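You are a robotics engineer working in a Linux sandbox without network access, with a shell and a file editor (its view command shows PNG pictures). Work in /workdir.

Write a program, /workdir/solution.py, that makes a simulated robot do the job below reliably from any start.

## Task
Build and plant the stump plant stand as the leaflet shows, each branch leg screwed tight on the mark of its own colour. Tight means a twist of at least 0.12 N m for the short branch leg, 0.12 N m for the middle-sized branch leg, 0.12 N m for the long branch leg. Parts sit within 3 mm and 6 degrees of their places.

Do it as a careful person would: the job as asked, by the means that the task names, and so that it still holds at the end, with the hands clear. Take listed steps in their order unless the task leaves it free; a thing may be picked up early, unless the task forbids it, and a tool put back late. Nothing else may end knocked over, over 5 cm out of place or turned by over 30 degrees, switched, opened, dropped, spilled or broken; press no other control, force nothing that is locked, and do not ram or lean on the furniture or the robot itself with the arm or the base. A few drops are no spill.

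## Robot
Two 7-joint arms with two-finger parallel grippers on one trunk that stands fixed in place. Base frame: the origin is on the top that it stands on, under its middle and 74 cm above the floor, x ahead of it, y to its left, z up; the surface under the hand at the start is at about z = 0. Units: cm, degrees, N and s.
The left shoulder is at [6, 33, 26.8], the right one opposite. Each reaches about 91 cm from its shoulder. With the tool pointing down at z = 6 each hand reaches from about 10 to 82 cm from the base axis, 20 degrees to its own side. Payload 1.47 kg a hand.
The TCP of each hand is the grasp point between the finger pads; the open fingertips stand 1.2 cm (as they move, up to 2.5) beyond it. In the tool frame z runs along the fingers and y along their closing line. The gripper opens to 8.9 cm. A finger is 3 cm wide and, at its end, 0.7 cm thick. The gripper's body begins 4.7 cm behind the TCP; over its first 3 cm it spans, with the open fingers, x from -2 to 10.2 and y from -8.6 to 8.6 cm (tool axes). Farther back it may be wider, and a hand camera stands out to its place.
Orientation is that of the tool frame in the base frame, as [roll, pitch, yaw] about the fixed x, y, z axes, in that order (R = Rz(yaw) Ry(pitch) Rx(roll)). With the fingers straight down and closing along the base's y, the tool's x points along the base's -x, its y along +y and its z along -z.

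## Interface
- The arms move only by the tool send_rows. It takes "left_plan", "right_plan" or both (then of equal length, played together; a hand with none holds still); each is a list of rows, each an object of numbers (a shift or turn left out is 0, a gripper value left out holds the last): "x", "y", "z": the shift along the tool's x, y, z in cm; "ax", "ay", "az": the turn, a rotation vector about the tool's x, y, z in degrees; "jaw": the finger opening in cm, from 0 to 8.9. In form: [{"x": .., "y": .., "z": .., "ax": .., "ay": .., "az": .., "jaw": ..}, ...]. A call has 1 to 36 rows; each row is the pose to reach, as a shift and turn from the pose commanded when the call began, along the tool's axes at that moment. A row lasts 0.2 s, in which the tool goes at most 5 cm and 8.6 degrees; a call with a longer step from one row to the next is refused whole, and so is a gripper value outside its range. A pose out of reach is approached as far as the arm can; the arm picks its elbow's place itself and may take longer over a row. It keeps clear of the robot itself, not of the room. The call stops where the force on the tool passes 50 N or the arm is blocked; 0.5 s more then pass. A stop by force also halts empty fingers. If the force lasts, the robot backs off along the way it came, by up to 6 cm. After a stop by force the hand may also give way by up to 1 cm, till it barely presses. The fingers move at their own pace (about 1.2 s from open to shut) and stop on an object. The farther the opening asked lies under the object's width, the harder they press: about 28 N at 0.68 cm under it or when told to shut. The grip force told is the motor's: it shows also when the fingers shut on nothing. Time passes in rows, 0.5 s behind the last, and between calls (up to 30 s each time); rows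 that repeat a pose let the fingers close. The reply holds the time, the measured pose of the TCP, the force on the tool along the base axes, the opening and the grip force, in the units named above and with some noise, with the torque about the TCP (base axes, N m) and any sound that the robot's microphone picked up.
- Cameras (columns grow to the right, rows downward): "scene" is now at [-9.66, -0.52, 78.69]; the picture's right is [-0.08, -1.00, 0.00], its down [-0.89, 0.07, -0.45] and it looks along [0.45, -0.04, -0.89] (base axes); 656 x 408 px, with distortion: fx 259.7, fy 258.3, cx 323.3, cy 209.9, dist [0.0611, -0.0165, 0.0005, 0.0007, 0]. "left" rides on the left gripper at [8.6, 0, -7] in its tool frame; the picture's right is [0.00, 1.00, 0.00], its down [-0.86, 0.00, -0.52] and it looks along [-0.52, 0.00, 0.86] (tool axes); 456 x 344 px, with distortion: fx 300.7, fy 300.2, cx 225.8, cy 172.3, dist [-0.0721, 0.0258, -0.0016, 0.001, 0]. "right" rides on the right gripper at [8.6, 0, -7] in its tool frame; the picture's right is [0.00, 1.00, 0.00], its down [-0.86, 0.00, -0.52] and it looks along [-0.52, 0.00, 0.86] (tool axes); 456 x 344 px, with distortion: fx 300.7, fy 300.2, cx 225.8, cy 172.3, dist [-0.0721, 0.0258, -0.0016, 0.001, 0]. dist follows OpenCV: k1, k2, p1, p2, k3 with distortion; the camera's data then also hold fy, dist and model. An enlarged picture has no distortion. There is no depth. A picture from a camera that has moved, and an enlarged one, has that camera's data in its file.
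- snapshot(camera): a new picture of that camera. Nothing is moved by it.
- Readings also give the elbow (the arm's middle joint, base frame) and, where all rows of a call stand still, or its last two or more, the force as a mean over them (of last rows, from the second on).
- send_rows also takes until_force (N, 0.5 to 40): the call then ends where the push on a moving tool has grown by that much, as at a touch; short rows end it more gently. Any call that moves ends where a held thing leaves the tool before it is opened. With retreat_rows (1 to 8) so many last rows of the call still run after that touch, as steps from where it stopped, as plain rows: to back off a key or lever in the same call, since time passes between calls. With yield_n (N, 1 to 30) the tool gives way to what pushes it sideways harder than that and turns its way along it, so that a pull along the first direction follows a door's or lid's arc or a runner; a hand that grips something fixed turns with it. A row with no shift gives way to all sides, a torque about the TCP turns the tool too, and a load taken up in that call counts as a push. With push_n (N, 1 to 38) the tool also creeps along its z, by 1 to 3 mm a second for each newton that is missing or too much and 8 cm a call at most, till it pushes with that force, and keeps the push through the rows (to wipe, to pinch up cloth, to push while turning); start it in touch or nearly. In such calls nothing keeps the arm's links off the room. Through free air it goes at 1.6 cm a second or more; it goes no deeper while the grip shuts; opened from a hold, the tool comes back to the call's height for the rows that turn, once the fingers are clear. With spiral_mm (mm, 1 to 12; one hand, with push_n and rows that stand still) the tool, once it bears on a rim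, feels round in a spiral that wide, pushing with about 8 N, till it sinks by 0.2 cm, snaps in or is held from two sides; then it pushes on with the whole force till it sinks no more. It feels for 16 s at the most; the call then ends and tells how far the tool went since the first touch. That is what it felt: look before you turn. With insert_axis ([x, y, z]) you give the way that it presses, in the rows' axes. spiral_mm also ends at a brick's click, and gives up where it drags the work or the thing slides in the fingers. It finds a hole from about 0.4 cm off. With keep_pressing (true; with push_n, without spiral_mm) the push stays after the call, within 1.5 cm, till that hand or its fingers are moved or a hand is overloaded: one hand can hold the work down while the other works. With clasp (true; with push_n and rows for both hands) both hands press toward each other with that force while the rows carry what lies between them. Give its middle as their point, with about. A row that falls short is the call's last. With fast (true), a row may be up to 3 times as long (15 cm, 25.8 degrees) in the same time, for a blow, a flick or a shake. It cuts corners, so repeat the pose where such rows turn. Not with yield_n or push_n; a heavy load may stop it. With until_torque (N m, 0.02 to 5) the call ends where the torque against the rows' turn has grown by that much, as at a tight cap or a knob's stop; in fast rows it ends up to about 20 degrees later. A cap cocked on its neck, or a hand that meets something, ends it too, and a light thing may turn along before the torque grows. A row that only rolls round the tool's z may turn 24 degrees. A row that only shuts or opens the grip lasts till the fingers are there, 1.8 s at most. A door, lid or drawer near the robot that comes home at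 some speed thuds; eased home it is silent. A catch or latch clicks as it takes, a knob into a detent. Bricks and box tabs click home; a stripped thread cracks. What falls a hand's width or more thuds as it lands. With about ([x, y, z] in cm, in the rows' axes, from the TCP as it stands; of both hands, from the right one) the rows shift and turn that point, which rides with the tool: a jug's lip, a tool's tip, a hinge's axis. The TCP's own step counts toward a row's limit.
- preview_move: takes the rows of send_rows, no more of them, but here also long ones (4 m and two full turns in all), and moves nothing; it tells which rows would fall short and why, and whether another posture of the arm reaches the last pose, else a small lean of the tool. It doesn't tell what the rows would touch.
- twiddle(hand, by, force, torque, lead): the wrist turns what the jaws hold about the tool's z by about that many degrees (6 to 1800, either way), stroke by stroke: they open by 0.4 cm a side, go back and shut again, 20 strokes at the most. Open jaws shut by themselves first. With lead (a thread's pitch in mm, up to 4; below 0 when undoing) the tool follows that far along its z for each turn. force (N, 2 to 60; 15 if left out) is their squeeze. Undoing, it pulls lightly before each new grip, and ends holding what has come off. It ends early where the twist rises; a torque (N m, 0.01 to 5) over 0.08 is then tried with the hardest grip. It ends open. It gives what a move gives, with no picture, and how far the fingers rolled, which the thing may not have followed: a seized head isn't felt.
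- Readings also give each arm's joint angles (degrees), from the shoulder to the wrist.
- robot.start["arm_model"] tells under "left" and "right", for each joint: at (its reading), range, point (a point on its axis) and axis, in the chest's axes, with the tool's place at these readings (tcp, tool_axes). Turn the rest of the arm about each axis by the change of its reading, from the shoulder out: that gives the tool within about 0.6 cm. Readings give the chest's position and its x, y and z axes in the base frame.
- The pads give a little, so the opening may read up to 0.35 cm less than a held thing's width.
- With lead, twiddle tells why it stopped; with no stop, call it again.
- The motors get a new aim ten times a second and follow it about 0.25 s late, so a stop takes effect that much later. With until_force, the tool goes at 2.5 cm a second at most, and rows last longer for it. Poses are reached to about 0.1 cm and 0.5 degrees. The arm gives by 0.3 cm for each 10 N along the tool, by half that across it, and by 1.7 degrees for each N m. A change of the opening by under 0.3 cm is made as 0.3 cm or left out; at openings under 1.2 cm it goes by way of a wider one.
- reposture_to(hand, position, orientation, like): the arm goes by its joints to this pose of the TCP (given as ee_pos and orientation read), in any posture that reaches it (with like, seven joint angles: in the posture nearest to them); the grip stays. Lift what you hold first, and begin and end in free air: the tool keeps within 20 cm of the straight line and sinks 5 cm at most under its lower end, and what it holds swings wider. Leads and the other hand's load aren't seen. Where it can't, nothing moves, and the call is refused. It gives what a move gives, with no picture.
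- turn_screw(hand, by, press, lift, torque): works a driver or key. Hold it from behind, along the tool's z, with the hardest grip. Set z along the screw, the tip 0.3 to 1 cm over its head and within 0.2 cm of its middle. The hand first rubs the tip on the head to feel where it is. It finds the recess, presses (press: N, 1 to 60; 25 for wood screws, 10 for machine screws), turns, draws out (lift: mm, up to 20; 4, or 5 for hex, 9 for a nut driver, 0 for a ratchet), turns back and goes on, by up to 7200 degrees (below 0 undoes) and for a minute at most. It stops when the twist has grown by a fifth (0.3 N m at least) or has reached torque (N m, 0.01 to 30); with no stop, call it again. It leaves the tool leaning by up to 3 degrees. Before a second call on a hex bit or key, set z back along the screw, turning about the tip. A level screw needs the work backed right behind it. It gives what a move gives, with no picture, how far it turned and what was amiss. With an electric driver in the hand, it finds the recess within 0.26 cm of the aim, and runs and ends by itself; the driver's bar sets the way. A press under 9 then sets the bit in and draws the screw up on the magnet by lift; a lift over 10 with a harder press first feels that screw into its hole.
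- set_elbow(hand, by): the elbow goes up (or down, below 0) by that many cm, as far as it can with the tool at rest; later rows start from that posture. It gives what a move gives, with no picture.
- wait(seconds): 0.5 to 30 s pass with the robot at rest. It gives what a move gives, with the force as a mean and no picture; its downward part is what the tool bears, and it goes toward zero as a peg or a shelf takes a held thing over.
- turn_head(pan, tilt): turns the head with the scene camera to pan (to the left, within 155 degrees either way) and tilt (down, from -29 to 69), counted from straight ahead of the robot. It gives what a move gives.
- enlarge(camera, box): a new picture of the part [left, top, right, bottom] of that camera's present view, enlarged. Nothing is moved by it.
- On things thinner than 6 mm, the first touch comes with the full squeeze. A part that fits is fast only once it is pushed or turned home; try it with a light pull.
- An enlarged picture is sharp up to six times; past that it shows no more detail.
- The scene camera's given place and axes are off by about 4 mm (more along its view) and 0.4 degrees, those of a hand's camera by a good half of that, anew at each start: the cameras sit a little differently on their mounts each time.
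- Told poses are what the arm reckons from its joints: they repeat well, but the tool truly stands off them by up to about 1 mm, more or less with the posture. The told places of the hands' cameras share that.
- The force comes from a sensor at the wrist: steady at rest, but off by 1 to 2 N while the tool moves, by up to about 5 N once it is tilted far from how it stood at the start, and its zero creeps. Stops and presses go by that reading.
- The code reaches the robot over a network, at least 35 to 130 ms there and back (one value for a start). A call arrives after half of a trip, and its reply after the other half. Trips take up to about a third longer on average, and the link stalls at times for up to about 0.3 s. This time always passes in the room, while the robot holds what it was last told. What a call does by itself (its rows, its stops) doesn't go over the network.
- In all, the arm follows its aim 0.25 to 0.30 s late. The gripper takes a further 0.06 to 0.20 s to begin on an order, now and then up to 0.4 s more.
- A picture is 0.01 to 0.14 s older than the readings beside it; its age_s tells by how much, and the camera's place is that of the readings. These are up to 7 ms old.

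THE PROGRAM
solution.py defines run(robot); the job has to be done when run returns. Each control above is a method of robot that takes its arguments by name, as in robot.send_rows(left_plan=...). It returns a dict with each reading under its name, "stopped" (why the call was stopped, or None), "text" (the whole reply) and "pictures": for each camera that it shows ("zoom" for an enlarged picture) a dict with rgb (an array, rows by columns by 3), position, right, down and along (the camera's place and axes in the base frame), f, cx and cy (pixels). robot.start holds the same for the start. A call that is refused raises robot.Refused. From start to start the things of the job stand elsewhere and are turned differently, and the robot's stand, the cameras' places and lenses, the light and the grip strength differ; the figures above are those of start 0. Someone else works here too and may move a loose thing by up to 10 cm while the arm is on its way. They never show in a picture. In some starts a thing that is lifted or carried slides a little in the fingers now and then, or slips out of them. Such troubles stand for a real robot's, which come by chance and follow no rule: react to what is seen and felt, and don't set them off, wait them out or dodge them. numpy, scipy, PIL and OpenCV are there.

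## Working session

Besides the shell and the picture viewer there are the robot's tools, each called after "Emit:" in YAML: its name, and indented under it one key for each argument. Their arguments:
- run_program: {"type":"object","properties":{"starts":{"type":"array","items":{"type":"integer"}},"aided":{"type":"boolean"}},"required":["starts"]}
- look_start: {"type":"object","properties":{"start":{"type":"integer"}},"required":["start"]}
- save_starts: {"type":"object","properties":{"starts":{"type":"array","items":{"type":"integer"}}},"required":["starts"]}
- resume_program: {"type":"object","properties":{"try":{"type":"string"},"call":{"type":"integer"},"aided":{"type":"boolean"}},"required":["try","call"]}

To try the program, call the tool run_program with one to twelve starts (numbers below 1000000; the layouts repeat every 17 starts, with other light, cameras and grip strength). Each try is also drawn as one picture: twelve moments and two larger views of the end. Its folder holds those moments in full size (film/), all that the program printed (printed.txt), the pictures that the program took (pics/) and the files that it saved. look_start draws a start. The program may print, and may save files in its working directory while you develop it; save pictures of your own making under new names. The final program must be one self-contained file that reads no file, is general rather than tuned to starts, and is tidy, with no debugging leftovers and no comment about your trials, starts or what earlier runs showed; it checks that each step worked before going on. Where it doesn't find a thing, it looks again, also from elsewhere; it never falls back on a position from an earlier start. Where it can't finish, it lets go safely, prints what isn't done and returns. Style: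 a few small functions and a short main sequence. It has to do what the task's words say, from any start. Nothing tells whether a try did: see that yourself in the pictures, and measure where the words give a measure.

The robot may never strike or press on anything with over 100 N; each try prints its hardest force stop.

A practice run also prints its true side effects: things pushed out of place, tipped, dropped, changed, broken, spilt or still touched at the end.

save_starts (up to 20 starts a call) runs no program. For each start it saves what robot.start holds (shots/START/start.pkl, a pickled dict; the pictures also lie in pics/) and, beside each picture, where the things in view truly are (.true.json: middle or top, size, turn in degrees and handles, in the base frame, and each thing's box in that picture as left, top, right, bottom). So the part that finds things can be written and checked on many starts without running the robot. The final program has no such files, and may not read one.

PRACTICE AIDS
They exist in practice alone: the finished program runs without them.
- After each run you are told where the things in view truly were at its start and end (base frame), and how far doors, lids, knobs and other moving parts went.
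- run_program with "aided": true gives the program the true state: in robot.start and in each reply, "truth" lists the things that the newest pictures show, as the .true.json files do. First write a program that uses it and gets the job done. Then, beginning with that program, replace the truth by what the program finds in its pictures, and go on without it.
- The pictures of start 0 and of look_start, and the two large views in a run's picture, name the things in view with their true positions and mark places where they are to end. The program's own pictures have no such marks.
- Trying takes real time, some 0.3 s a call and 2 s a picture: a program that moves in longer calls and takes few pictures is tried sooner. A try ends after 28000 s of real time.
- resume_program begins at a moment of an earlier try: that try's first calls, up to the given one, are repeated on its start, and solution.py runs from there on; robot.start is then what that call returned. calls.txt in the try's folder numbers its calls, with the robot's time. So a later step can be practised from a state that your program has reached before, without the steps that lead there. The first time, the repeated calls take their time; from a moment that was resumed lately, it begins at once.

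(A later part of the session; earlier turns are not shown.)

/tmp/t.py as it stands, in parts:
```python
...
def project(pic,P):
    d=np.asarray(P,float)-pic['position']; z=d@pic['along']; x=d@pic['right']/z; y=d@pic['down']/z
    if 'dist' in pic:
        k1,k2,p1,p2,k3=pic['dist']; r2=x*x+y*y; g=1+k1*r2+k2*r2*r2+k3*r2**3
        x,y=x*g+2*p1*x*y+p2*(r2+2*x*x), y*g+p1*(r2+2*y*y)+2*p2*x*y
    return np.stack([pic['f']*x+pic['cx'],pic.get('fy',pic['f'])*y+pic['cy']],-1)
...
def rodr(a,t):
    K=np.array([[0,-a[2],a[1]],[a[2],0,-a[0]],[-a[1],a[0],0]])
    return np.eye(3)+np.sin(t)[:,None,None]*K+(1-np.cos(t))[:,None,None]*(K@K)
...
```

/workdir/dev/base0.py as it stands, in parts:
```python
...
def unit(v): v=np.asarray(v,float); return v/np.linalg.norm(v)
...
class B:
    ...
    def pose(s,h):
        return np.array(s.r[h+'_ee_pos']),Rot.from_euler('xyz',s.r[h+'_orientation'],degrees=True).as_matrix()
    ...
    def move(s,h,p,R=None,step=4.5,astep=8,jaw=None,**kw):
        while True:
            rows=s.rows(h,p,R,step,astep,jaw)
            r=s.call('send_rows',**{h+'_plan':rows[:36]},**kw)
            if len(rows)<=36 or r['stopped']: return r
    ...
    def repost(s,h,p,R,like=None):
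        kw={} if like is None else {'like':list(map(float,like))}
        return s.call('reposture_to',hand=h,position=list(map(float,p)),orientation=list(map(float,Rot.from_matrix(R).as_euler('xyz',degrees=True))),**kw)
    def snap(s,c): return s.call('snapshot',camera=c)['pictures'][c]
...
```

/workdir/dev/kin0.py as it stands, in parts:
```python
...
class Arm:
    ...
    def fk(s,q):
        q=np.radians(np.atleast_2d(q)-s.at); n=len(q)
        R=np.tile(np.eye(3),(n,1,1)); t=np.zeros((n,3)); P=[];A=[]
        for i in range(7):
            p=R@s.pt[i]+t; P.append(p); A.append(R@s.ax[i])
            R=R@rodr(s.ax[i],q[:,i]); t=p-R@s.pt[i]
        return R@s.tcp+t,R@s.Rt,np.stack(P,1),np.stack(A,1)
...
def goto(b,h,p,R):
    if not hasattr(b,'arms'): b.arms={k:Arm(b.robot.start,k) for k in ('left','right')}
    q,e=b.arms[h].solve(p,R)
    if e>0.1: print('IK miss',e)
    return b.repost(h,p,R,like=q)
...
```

View /tmp/g.png

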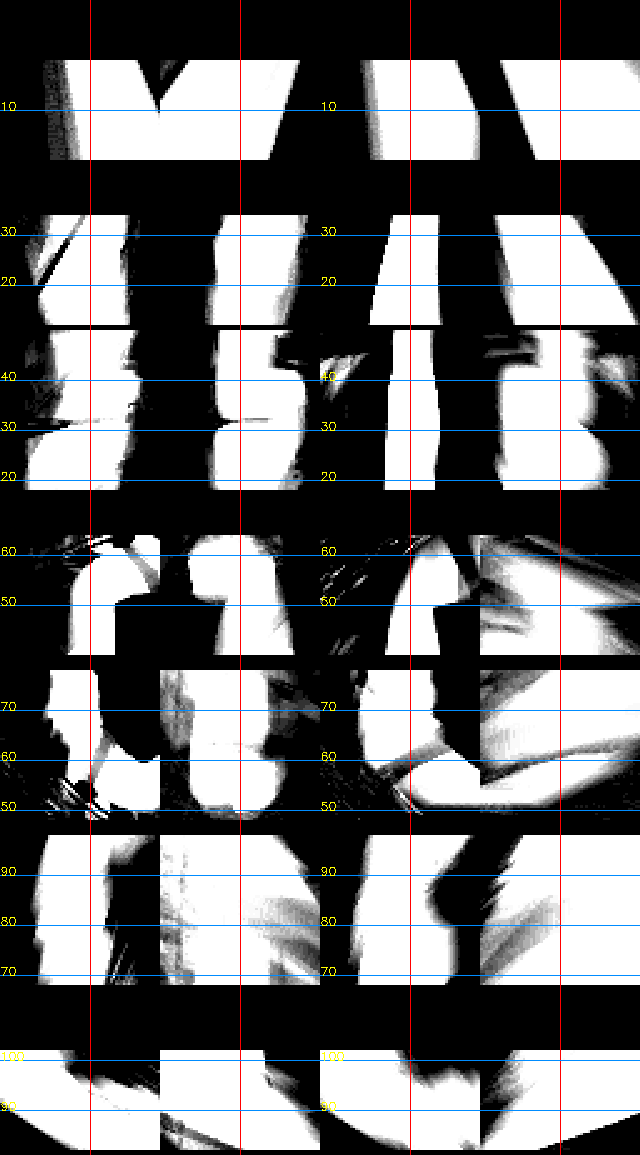

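```bash
cd /workdir; cat >> dev/kin0.py <<'E'
def qgo(b,h,q1,n=1):
    if not hasattr(b,'arms'): b.arms={k:Arm(b.robot.start,k) for k in ('left','right')}
    q0=np.array(b.r[h+'_joint angles'])
    for i in range(1,n+1):
        q=q0+(np.array(q1)-q0)*i/n; p,R,_,_=b.arms[h].fk(q); t=b.r['time_s']
        try: b.repost(h,p[0],R[0],like=q)
        except b.robot.Refused as e: print('refused',h,np.round(q),e); continue
        print(h,np.round(q),np.round(np.array(b.r[h+'_joint angles'])-q,1),round(b.r['time_s']-t,1))
def candle(b,h,n=2):
    q=np.array(b.r[h+'_joint angles']); q[[1,3,5]]=0,20,0; qgo(b,h,q,n)
E
cat dev/base0.py dev/kin0.py > solution.py; cat >> solution.py <<'E'
def run(robot):
    import sys; sys.stdout=open('log.txt','w',buffering=1)
    b=B(robot); out=[]
    for h in ('left','right'):
        p,R=b.pose(h); b.move(h,[p[0],p[1],40],R)
    candle(b,'left',1); candle(b,'right',2)
    for h,o,sg in (('left','right',1),('right','left',-1)):
        qgo(b,o,[0,0,0,20,0,0,0]); qgo(b,h,[0,0,0,10,0,10,0])
        v=np.array([-.35,sg,0]); v=unit(v); dn=np.array([0,0,1.]); rt=np.cross(dn,v)
        C=np.c_[rt,dn,v]; c=np.array([[0,1,0],[-.856,0,-.518],[-.518,0,.856]]).T; R=C@c.T
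        for q1 in (20,110):
            qgo(b,h,[-q1,0,0,10,0,10,0])
            for z in (35,80) if q1==20 else (80,35):
                p=np.array([27,-27*sg,z])-R@[8.6,0,-7]
                try: goto(b,o,p,R)
                except robot.Refused as e: print(e); continue
                out.append((h,b.r[h+'_joint angles'],b.snap(o)))
    pickle.dump((robot.start,out),open('arms.pkl','wb'))
E
```

```text
(no output)
```

Emit:
run_program:
  starts: [13]
  aided: true

```text
start 13: the program ran to its end; ended at 46 s after 25 calls; force stops 0; side effects: none; picture: runs/012_start13/film.png
truly, at the start (base frame, cm): stump foot middle [42.2, -7.9, 2.9], turned 20.0 degrees; log slice middle [10.3, 8.9, 1.0], turned -172.0 degrees; pot saucer middle [63.1, -17.7, 0.8], turned -9.0 degrees; orange thumb pot middle [84.9, -1.5, 2.1], turned -22.0 degrees; rosette succulent middle [77.8, -4.6, 2.9], turned 172.0 degrees; log slice middle [9.0, -11.8, 1.0], turned -24.0 degrees; pot saucer middle [61.3, -9.9, 0.8], turned -176.0 degrees; blue thumb pot middle [44.6, 17.5, 2.1], turned -98.0 degrees; barrel cactus middle [63.1, 12.4, 3.2], turned 9.0 degrees; log slice middle [21.0, 3.6, 1.0], turned -10.0 degrees; pot saucer middle [73.8, 26.9, 0.8], turned 118.0 degrees; yellow thumb pot middle [69.5, -0.8, 2.1], turned -57.0 degrees; column cactus middle [58.7, 1.2, 4.0], turned -106.0 degrees; short branch leg middle [39.3, 10.7, 1.1], turned -81.0 degrees; middle-sized branch leg middle [22.8, -4.5, 1.1], turned 26.0 degrees; long branch leg middle [19.6, 16.6, 5.9], turned -4.0 degrees
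truly, at the end (base frame, cm): stump foot middle [42.2, -7.9, 2.9], turned 20.0 degrees; log slice middle [10.3, 8.9, 1.0], turned -172.0 degrees; pot saucer middle [63.1, -17.7, 0.8], turned -9.0 degrees; orange thumb pot middle [84.9, -1.5, 2.1], turned -22.0 degrees; rosette succulent middle [77.8, -4.6, 2.9], turned 172.0 degrees; log slice middle [9.0, -11.8, 1.0], turned -24.0 degrees; pot saucer middle [61.3, -9.9, 0.8], turned -176.0 degrees; blue thumb pot middle [44.6, 17.5, 2.1], turned -98.0 degrees; barrel cactus middle [63.1, 12.4, 3.2], turned 9.0 degrees; log slice middle [21.0, 3.6, 1.0], turned -10.0 degrees; pot saucer middle [73.8, 26.9, 0.8], turned 118.0 degrees; yellow thumb pot middle [69.5, -0.8, 2.1], turned -57.0 degrees; column cactus middle [58.7, 1.2, 4.0], turned -106.0 degrees; short branch leg middle [39.3, 10.7, 1.1], turned -81.0 degrees; middle-sized branch leg middle [22.8, -4.5, 1.1], turned 26.0 degrees; long branch leg middle [19.6, 16.6, 5.9], turned -4.0 degrees
```

```bash
cd /workdir; cat runs/012*/log.txt
```

```text
left [  78.    0.  -43.   20.  -17.    0. -143.] [-10.5  -0.5  11.4   0.5  -2.5   0.2   1.5] 2.8
right [ 113.  -17.  -82.   51.  -35.   51. -155.] [ 0.7 -0.2 -0.1 -0.4 -0.5  0.5  0.2] 2.0
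right [ 113.    0.  -82.   20.  -35.    0. -155.] [-10.1  -0.2  11.5   0.1  -0.8   0.3  -0.7] 2.5
right [ 0.  0.  0. 20.  0.  0.  0.] [ 67.2  -1.5 -63.2   1.3  -8.1  -0.6   4. ] 4.1
left [ 0.  0.  0. 10.  0. 10.  0.] [ 45.4   0.2 -46.4  -0.2   1.1   0.1   0. ] 3.5
left [-20.   0.   0.  10.   0.  10.   0.] [ 55.4  -0.1 -54.9   0.1  -0.7  -0.1   0.4] 2.3
IK miss 2.7161206404632856
it found no way there; nothing moved
left [-110.    0.    0.   10.    0.   10.    0.] [ 98.8  -0.1 -97.3   0.2  -2.   -0.5   0.4] 4.0
IK miss 2.7161206404632856
it found no way there; nothing moved
left [ 0.  0.  0. 20.  0.  0.  0.] [ 41.2   0.4 -42.1  -0.8   1.9   0.6  -0.8] 2.9
right [ 0.  0.  0. 10.  0. 10.  0.] [ 4.1  0.  -4.2  0.1  0.3  0.  -0.3] 3.5
right [-20.   0.   0.  10.   0.  10.   0.] [ 14.    0.  -14.2   0.1   0.5  -0.2  -0.5] 1.2
IK miss 2.7263528823541807
it found no way there; nothing moved
right [-110.    0.    0.   10.    0.   10.    0.] [ 61.2  -0.5 -56.6   0.4  -7.3  -0.1   2.7] 3.8
IK miss 2.7263528823541807
it found no way there; nothing moved
```

```bash
cd /workdir; cat dev/base0.py dev/kin0.py > /tmp/t.py; cat >> /tmp/t.py <<'E'
import cv2
from PIL import Image
st,out=pickle.load(open('runs/012_start13/arms.pkl','rb'))
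def frames(a,q):
    q=np.radians(np.array(q)-a.at); R=np.eye(3); t=np.zeros(3); out=[(R,t)]
    for i in range(7):
        p=R@a.pt[i]+t; R=R@rodr(a.ax[i],q[i:i+1])[0]; t=p-R@a.pt[i]; out.append((R,t))
    return out
ims=[]
for h,q,p in out:
    print(h,q,p['position'],p['along'])
    ims.append((255*(p['rgb'][::-1,::-1]/255.)**.7).astype(np.uint8))
Image.fromarray(np.vstack([np.hstack(ims[:2]),np.hstack(ims[2:4])])).save('/tmp/g.png')
E
python3 /tmp/t.py
```

```text
left [35.1, 0.0, -55.1, 10.0, 0.0, 9.9, 0.2] [ 27.   -27.09  35.03] [-3.296e-01  9.441e-01  1.000e-04]
left [-11.2, -0.1, -97.3, 10.2, -2.0, 9.6, 0.4] [ 27.   -27.09  35.02] [-3.297e-01  9.441e-01  1.000e-04]
right [-6.0, 0.0, -14.1, 10.1, 0.6, 9.9, -0.5] [27.01 26.9  34.92] [-0.3337 -0.9426  0.0043]
right [-48.8, -0.6, -56.6, 10.4, -7.3, 9.9, 2.7] [27.06 26.91 34.95] [-0.3334 -0.9427  0.003 ]
```

View /tmp/g.png

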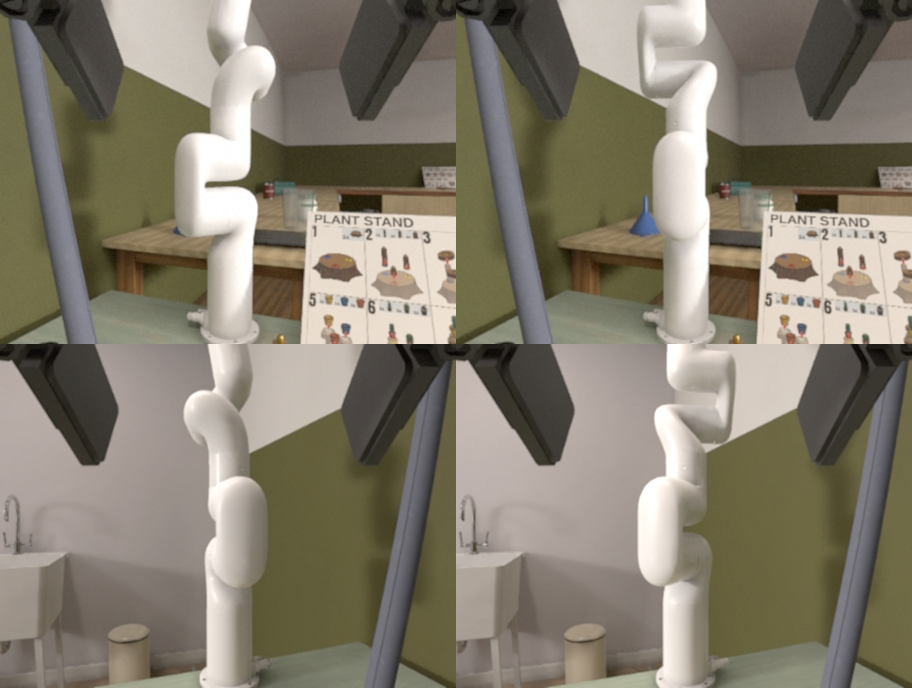

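```bash
cd /workdir; cat dev/base0.py dev/kin0.py > /tmp/t.py; cat >> /tmp/t.py <<'E'
import cv2,json
from PIL import Image
def frames(a,q):
    q=np.radians(np.array(q)-a.at); R=np.eye(3); t=np.zeros(3); out=[(R,t)]
    for i in range(7):
        p=R@a.pt[i]+t; R=R@rodr(a.ax[i],q[i:i+1])[0]; t=p-R@a.pt[i]; out.append((R,t))
    return out
CAP=[(0,(0,0,0),(0,0,20),5.1),(1,(0,0,22),(0,2,26.8),5.2),(2,(0,7.5,26.8),(0,7.5,38),5),(2,(0,7.5,38),(0,0,39),4.8),(2,(0,0,39),(0,0,47),4.6),(3,(0,0,47),(5.25,-1,56.1),4.5),
(4,(5.25,-6,56.1),(-2.5,-6,66),4.4),(4,(-2.5,-6,66),(-2.5,0,67),4.2),(4,(-2.5,0,67),(-2.5,0,74),4),(5,(-2.5,0,74),(-2.5,0,80),4),(5,(-2.5,0,80),(-2.5,0,90.35),3.8),(6,(-2.5,0,90.35),(-10.1,0,90.35),4),(6,(-10.1,0,88),(-10.1,0,97),4)]
def draw(st,p,qs):
    im=(255*(p['rgb']/255.)**1.2).astype(np.uint8)
    for h,q in qs.items():
        a=Arm(st,h); sg=1 if h=='right' else -1; F0=frames(a,np.zeros(7)); F=frames(a,q)
        for k,p0,p1,r in CAP:
            for f in (0,.5,1):
                P=(np.array(p0)*(1-f)+np.array(p1)*f)*[1,sg,1]+[6,-33*sg,0]; W=((P-F0[k][1])@F0[k][0])@F[k][0].T+F[k][1]
                v=unit(W-p['position']); e1=unit(np.cross(v,[0,0,1])); e2=np.cross(v,e1); t=np.linspace(0,6.3,24)[:,None]
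                if v@p['along']<.4: continue
                cv2.polylines(im,[project(p,W+r*(np.cos(t)*e1+np.sin(t)*e2)).astype(np.int32)],1,[(255,0,0),(0,160,0),(0,0,255)][k%3],1)
    for P in ((0,0,0),(0,0,10),(-3,0,20),(-6,0,40),(-9,0,55)): cv2.circle(im,tuple(project(p,P).astype(int)),3,(255,255,0),-1)
    return im
ims=[]
for s in (3,5,10,13):
    st=pickle.load(open(f'shots/{s}/start.pkl','rb')); ims.append(draw(st,st['pictures']['scene'],{h:st[h+'_joint angles'] for h in ('left','right')}))
Image.fromarray(np.vstack([np.hstack(ims[:2]),np.hstack(ims[2:4])])).save('/tmp/g.png')
st,out=pickle.load(open('runs/012_start13/arms.pkl','rb'))
# post: triangulate from the two hand views
for i,pts in ((0,((33,30),(50,170),(77,330))),(2,((436,30),(416,170),(392,330)))):
    p=out[i][2]
    for u,v in pts:
        u,v=455-u,343-v; x,y=(u-p['cx'])/p['f'],(v-p['cy'])/p['f']; g=1+.072*(x*x+y*y); d=p['along']+g*(x*p['right']+y*p['down']); t=-p['position'][1]/d[1]; print(np.round(p['position']+t*d,1),round(t*30/300,1))
E
python3 /tmp/t.py
```

```text
[-9.7 -0.  53.5] 3.8
[-6.1  0.  35.1] 3.6
[-2.   0.  15.7] 3.5
[-12.   0.  54.] 3.8
[-7.5  0.  35.2] 3.7
[-3.8  0.  15.5] 3.6
```

View /tmp/g.png

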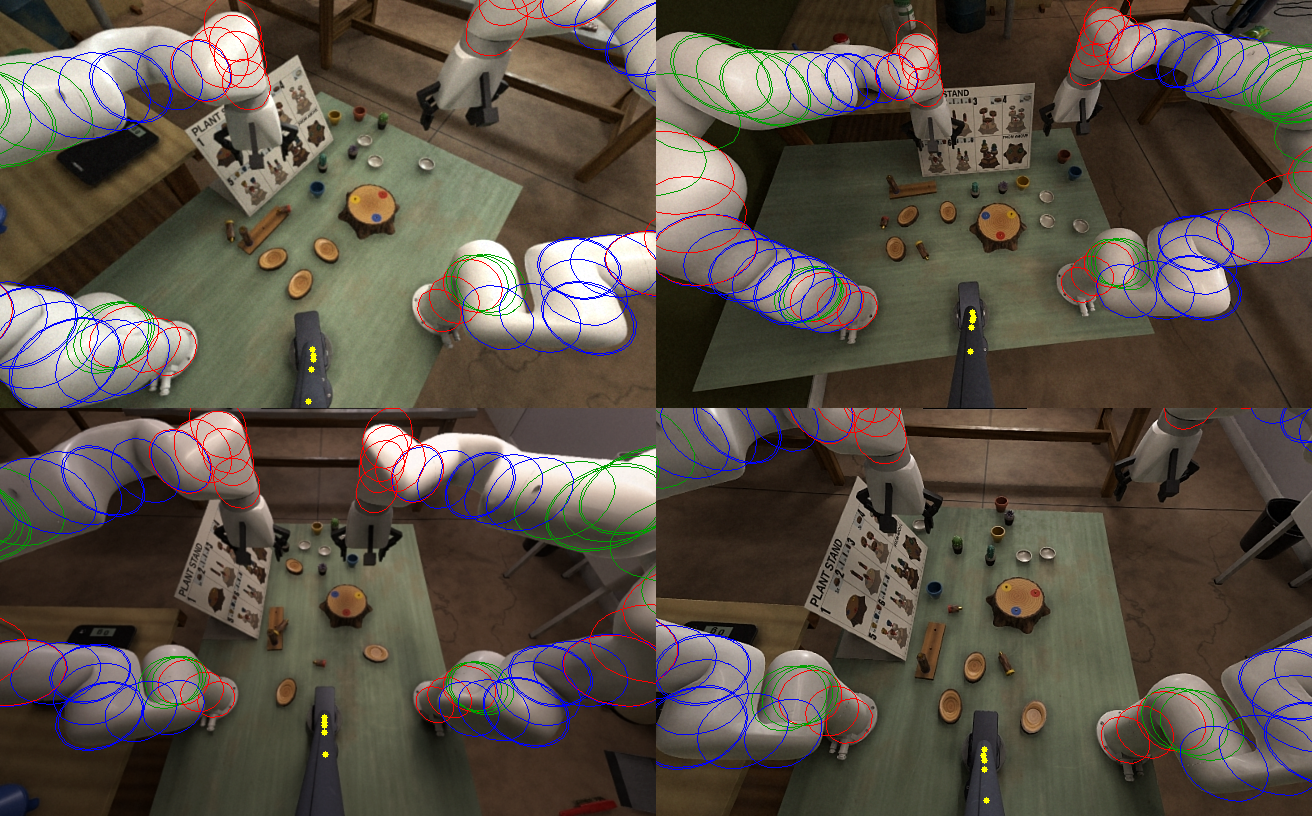

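```bash
cd /workdir && cat dev/base0.py && cat dev/kin0.py && ls dev runs shots
```

```text
import numpy as np, time, pickle
from scipy.spatial.transform import Rotation as Rot
def unit(v): v=np.asarray(v,float); return v/np.linalg.norm(v)
def down(yaw, tilt=0):
    "tool x (camera side) points along yaw; tilt>0 leans the fingers away from the camera side"
    return Rot.from_euler('z',yaw+180,degrees=True).as_matrix()@np.diag([-1.,1,-1])@Rot.from_euler('y',-tilt,degrees=True).as_matrix()
class B:
    def __init__(s,robot):
        s.robot=robot; s.r=dict(robot.start); s.log=[]
    def call(s,name,**kw):
        r=getattr(s.robot,name)(**kw); s.r.update(r); 
        if r.get('stopped') and 'asked' not in r['stopped']: print('  stopped',name,r['stopped'][:90])
        return r
    def pose(s,h):
        return np.array(s.r[h+'_ee_pos']),Rot.from_euler('xyz',s.r[h+'_orientation'],degrees=True).as_matrix()
    def rows(s,h,p,R,step=4.5,astep=8,jaw=None):
        p0,R0=s.pose(h)
        if R is None: R=R0
        d=R0.T@(np.array(p,float)-p0); a=Rot.from_matrix(R0.T@R).as_rotvec(degrees=True)
        n=int(max(1,np.ceil(np.linalg.norm(d)/step),np.ceil(np.linalg.norm(a)/astep)))
        out=[]
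        for i in range(1,n+1):
            row=dict(zip(('x','y','z','ax','ay','az'),map(float,np.r_[d,a]*i/n)))
            if jaw is not None: row['jaw']=jaw
            out.append(row)
        return out
    def move(s,h,p,R=None,step=4.5,astep=8,jaw=None,**kw):
        while True:
            rows=s.rows(h,p,R,step,astep,jaw)
            r=s.call('send_rows',**{h+'_plan':rows[:36]},**kw)
            if len(rows)<=36 or r['stopped']: return r
    def shift(s,h,d,**kw): return s.move(h,s.pose(h)[0]+d,None,**kw)
    def jaw(s,h,w): return s.call('send_rows',**{h+'_plan':[{'jaw':w}]})
    def repost(s,h,p,R,like=None):
        kw={} if like is None else {'like':list(map(float,like))}
        return s.call('reposture_to',hand=h,position=list(map(float,p)),orientation=list(map(float,Rot.from_matrix(R).as_euler('xyz',degrees=True))),**kw)
    def snap(s,c): return s.call('snapshot',camera=c)['pictures'][c]
    def zoom(s,c,box): return s.call('enlarge',camera=c,box=[float(b) for b in box])['pictures']['zoom']
    def show(s,h,tag=''):
        r=s.r; print(tag,'t',r['time_s'],r[h+'_ee_pos'],r[h+'_orientation'],'F',r[h+'_ft_force'],'T',r[h+'_ft_torque'],'w',r[h+'_grip_width'],r[h+'_grip_force'],'q',r[h+'_joint angles'])
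    def truth(s,name): return [t for t in s.r['truth'] if name in t['name']]
def project(pic,P):
    d=np.asarray(P,float)-pic['position']; z=d@pic['along']; x=d@pic['right']/z; y=d@pic['down']/z
    if 'dist' in pic:
        k1,k2,p1,p2,k3=pic['dist']; r2=x*x+y*y; g=1+k1*r2+k2*r2*r2+k3*r2**3
        x,y=x*g+2*p1*x*y+p2*(r2+2*x*x), y*g+p1*(r2+2*y*y)+2*p2*x*y
    return np.stack([pic['f']*x+pic['cx'],pic.get('fy',pic['f'])*y+pic['cy']],-1)
def extra(r):
    return [l for l in r['text'].split('\n') if not any(l.startswith(k) for k in ('left_','right_','chest','head','time_s'))]
def rodr(a,t):
    K=np.array([[0,-a[2],a[1]],[a[2],0,-a[0]],[-a[1],a[0],0]])
    return np.eye(3)+np.sin(t)[:,None,None]*K+(1-np.cos(t))[:,None,None]*(K@K)
class Arm:
    def __init__(s,start,h):
        m=start['arm_model'][h]; c=np.array(start['chest position']); A=np.array(start['chest axes']).T
        s.at=np.array(m['at']); s.lo,s.hi=np.array(m['range']).T
        s.pt=np.array(m['point'])@A.T+c; s.ax=np.array([unit(a) for a in m['axis']])@A.T
        s.tcp=A@np.array(m['tcp'])+c; s.Rt=A@np.array(m['tool_axes']).T; s.sign=np.sign(s.ax[0][2])
    def fk(s,q):
        q=np.radians(np.atleast_2d(q)-s.at); n=len(q)
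        R=np.tile(np.eye(3),(n,1,1)); t=np.zeros((n,3)); P=[];A=[]
        for i in range(7):
            p=R@s.pt[i]+t; P.append(p); A.append(R@s.ax[i])
            R=R@rodr(s.ax[i],q[:,i]); t=p-R@s.pt[i]
        return R@s.tcp+t,R@s.Rt,np.stack(P,1),np.stack(A,1)
    def ik(s,p,R,q,it=60,pull=0.0):
        q=np.array(np.atleast_2d(q),float); q0=q.copy()
        for k in range(it):
            x,Q,P,A=s.fk(q)
            e=np.c_[p-x,20*Rot.from_matrix(R@Q.transpose(0,2,1)).as_rotvec()]
            J=np.concatenate([np.cross(A,x[:,None]-P),20*A],2).transpose(0,2,1)
            Ji=J.transpose(0,2,1)@np.linalg.inv(J@J.transpose(0,2,1)+1.0*np.eye(6))
            d=np.degrees((Ji@e[...,None])[...,0])
            if pull and k<it-10:
                w=np.zeros_like(q); w[:,[2,4]]=-pull*q[:,[2,4]]
                d+=w-(Ji@J@w[...,None])[...,0]
            d*=np.minimum(1,20/np.abs(d).max(1,keepdims=True).clip(1e-9))
            q=np.clip(q+d,s.lo+2,s.hi-2)
        return q,np.linalg.norm(e,axis=1)
    def solve(s,p,R):
        az=np.degrees(np.arctan2(p[1]-s.pt[0][1],p[0]-s.pt[0][0]))*s.sign
        seeds=np.array([[az,0,0,110,0,70,q7] for q7 in (-120,0,120)],float)
        q,e=s.ik(np.array(p,float),R,seeds,pull=0.3)
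        k=np.argmin(e*100+np.abs(q[:,[2,4]]).sum(1)); return q[k],e[k]
def goto(b,h,p,R):
    if not hasattr(b,'arms'): b.arms={k:Arm(b.robot.start,k) for k in ('left','right')}
    q,e=b.arms[h].solve(p,R)
    if e>0.1: print('IK miss',e)
    return b.repost(h,p,R,like=q)
def aim(target,dist,yaw,tilt):
    "tool pose whose camera sees target in the picture's middle"
    R=down(yaw,tilt); return np.array(target,float)-R@(np.array([8.6,0,-7])+dist*np.array([-.518,0,.856])),R
def tip(w): return -3.0+np.sqrt(30.25-(w/2-.9)**2)
def T(b,name,k=0):
    b.snap('scene') if False else None
    return [t for t in b.r['truth'] if name in t['name']][k]
def studs(t):
    c=t['centre']; return {n:np.array([c[0]+5*np.cos(np.radians(t['yaw']+a)),c[1]+5*np.sin(np.radians(t['yaw']+a)),5.0]) for n,a in (('short',-90),('middle',30),('long',150))}
def roll(b,h,deg,step=15,**kw):
    n=int(np.ceil(abs(deg)/step)); return b.call('send_rows',**{h+'_plan':[{'az':deg*i/n} for i in range(1,n+1)]},**kw)
def qgo(b,h,q1,n=1):
    if not hasattr(b,'arms'): b.arms={k:Arm(b.robot.start,k) for k in ('left','right')}
    q0=np.array(b.r[h+'_joint angles'])
    for i in range(1,n+1):
        q=q0+(np.array(q1)-q0)*i/n; p,R,_,_=b.arms[h].fk(q); t=b.r['time_s']
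        try: b.repost(h,p[0],R[0],like=q)
        except b.robot.Refused as e: print('refused',h,np.round(q),e); continue
        print(h,np.round(q),np.round(np.array(b.r[h+'_joint angles'])-q,1),round(b.r['time_s']-t,1))
def candle(b,h,n=2):
    q=np.array(b.r[h+'_joint angles']); q[[1,3,5]]=0,20,0; qgo(b,h,q,n)
dev:
base0.py
geo5.pkl
kin0.py

runs:
002_start1
003_start5
004_start0
004_start11
004_start5
004_start8
005_start5
006_start5
007_start5
008_start5
009_start5
010_start5
011_start0
011_start13
011_start8
012_start13

shots:
0
1
10
11
12
13
14
15
16
2
3
4
5
6
7
8
9
```

View /workdir/start0/pics/000_scene.png

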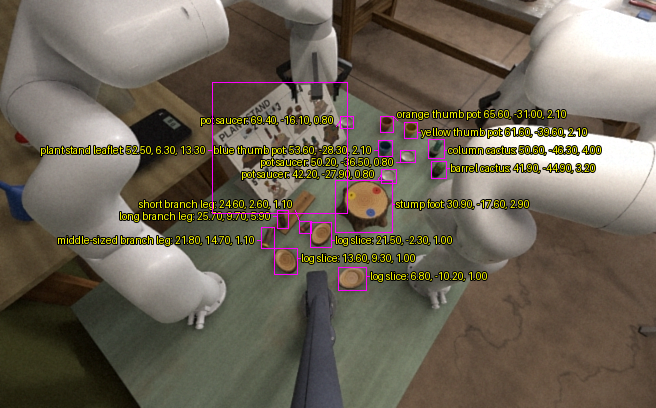

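```bash
cd /workdir && ls shots/0 shots/0/pics && python3 -c "
import json
d=json.load(open('shots/0/pics/'+[f for f in __import__('os').listdir('shots/0/pics') if 'scene' in f and 'true' in f][0]))
print(json.dumps(d)[:3000])
"; cat solution.py | tail -40; ls runs/011_start0 runs/011_start0/pics | head -50
```

```text
shots/0:
pics
start.pkl

shots/0/pics:
000_left.json
000_left.png
000_left.true.json
000_right.json
000_right.png
000_right.true.json
000_scene.json
000_scene.png
000_scene.true.json
{"time_s": 0.0, "things": [{"name": "stump foot", "centre": [30.9, -17.6, 2.9], "size": [20.0, 18.0, 5.8], "yaw": 38.0, "tilt": 0, "foot_top_z": [0.0, 5.8], "box": [335, 180, 392, 232]}, {"name": "log slice", "centre": [13.6, 9.3, 1.0], "size": [8.4, 5.8, 2.0], "yaw": 37.0, "tilt": 0, "foot_top_z": [0.0, 2.0], "box": [274, 248, 297, 274]}, {"name": "pot saucer", "centre": [42.2, -27.9, 0.8], "size": [5.2, 5.2, 1.6], "yaw": -34.0, "tilt": 0, "foot_top_z": [0.0, 1.6], "box": [381, 169, 396, 183]}, {"name": "orange thumb pot", "centre": [65.6, -31.0, 2.1], "size": [4.8, 4.8, 4.1], "yaw": 32.0, "tilt": 0, "foot_top_z": [0.0, 4.1], "box": [380, 116, 393, 132]}, {"name": "log slice", "centre": [6.8, -10.2, 1.0], "size": [8.4, 5.8, 2.0], "yaw": 103.0, "tilt": 0, "foot_top_z": [0.0, 2.0], "box": [338, 267, 366, 290]}, {"name": "pot saucer", "centre": [50.2, -36.5, 0.8], "size": [5.2, 5.2, 1.6], "yaw": -17.0, "tilt": 0, "foot_top_z": [0.0, 1.6], "box": [400, 150, 415, 162]}, {"name": "blue thumb pot", "centre": [53.6, -28.3, 2.1], "size": [4.8, 4.8, 4.1], "yaw": -59.0, "tilt": 0, "foot_top_z": [0.0, 4.1], "box": [378, 140, 392, 156]}, {"name": "barrel cactus", "centre": [41.9, -44.9, 3.2], "size": [3.7, 3.7, 6.4], "yaw": -132.0, "tilt": 0, "foot_top_z": [0.0, 6.4], "box": [431, 161, 446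, 178]}, {"name": "log slice", "centre": [21.5, -2.3, 1.0], "size": [8.4, 5.8, 2.0], "yaw": 143.0, "tilt": 0, "foot_top_z": [0.0, 2.0], "box": [310, 222, 331, 247]}, {"name": "pot saucer", "centre": [69.4, -16.1, 0.8], "size": [5.2, 5.2, 1.6], "yaw": -72.0, "tilt": 0, "foot_top_z": [0.0, 1.6], "box": [340, 116, 353, 128]}, {"name": "yellow thumb pot", "centre": [61.6, -39.6, 2.1], "size": [4.8, 4.8, 4.1], "yaw": 119.0, "tilt": 0, "foot_top_z": [0.0, 4.1], "box": [404, 122, 417, 138]}, {"name": "column cactus", "centre": [50.6, -46.3, 4.0], "size": [3.7, 3.7, 8.0], "yaw": 58.0, "tilt": 0, "foot_top_z": [0.0, 8.0], "box": [428, 139, 444, 158]}, {"name": "short branch leg", "centre": [24.6, 2.6, 1.1], "size": [2.2, 2.2, 4.1], "yaw": -139.0, "tilt": 90, "foot_top_z": [-0.2, 2.4], "box": [299, 221, 311, 233]}, {"name": "middle-sized branch leg", "centre": [21.8, 14.7, 1.1], "size": [2.2, 2.2, 6.7], "yaw": -20.0, "tilt": 90, "foot_top_z": [0.0, 2.2], "box": [261, 227, 274, 248]}, {"name": "long branch leg", "centre": [25.7, 9.7, 5.9], "size": [2.2, 2.2, 9.3], "yaw": -39.0, "tilt": 0, "foot_top_z": [1.2, 10.5], "box": [277, 210, 288, 228]}, {"name": "plant stand leaflet", "centre": [52.5, 6.3, 13.3], "size": [42.0, 19.3, 26.5], "yaw": -43.0, "tilt": 0, "foot_top_z": [0.0, 26.5], "box": [212, 82, 347, 213]}]}
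    return b.repost(h,p,R,like=q)
def aim(target,dist,yaw,tilt):
    "tool pose whose camera sees target in the picture's middle"
    R=down(yaw,tilt); return np.array(target,float)-R@(np.array([8.6,0,-7])+dist*np.array([-.518,0,.856])),R
def tip(w): return -3.0+np.sqrt(30.25-(w/2-.9)**2)
def T(b,name,k=0):
    b.snap('scene') if False else None
    return [t for t in b.r['truth'] if name in t['name']][k]
def studs(t):
    c=t['centre']; return {n:np.array([c[0]+5*np.cos(np.radians(t['yaw']+a)),c[1]+5*np.sin(np.radians(t['yaw']+a)),5.0]) for n,a in (('short',-90),('middle',30),('long',150))}
def roll(b,h,deg,step=15,**kw):
    n=int(np.ceil(abs(deg)/step)); return b.call('send_rows',**{h+'_plan':[{'az':deg*i/n} for i in range(1,n+1)]},**kw)
def qgo(b,h,q1,n=1):
    if not hasattr(b,'arms'): b.arms={k:Arm(b.robot.start,k) for k in ('left','right')}
    q0=np.array(b.r[h+'_joint angles'])
    for i in range(1,n+1):
        q=q0+(np.array(q1)-q0)*i/n; p,R,_,_=b.arms[h].fk(q); t=b.r['time_s']
        try: b.repost(h,p[0],R[0],like=q)
        except b.robot.Refused as e: print('refused',h,np.round(q),e); continue
        print(h,np.round(q),np.round(np.array(b.r[h+'_joint angles'])-q,1),round(b.r['time_s']-t,1))
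def candle(b,h,n=2):
    q=np.array(b.r[h+'_joint angles']); q[[1,3,5]]=0,20,0; qgo(b,h,q,n)
def run(robot):
    import sys; sys.stdout=open('log.txt','w',buffering=1)
    b=B(robot); out=[]
    for h in ('left','right'):
        p,R=b.pose(h); b.move(h,[p[0],p[1],40],R)
    candle(b,'left',1); candle(b,'right',2)
    for h,o,sg in (('left','right',1),('right','left',-1)):
        qgo(b,o,[0,0,0,20,0,0,0]); qgo(b,h,[0,0,0,10,0,10,0])
        v=np.array([-.35,sg,0]); v=unit(v); dn=np.array([0,0,1.]); rt=np.cross(dn,v)
        C=np.c_[rt,dn,v]; c=np.array([[0,1,0],[-.856,0,-.518],[-.518,0,.856]]).T; R=C@c.T
        for q1 in (20,110):
            qgo(b,h,[-q1,0,0,10,0,10,0])
            for z in (35,80) if q1==20 else (80,35):
                p=np.array([27,-27*sg,z])-R@[8.6,0,-7]
                try: goto(b,o,p,R)
                except robot.Refused as e: print(e); continue
                out.append((h,b.r[h+'_joint angles'],b.snap(o)))
    pickle.dump((robot.start,out),open('arms.pkl','wb'))
runs/011_start0:
calls.txt
film
film.png
log.txt
pano.pkl
pics
printed.txt
solution.py

runs/011_start0/pics:
000_left.json
000_left.png
000_right.json
000_right.png
000_scene.json
000_scene.png
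002_scene.json
002_scene.png
004_scene.json
004_scene.png
006_scene.json
006_scene.png
008_scene.json
008_scene.png
010_scene.json
010_scene.png
012_scene.json
012_scene.png
```

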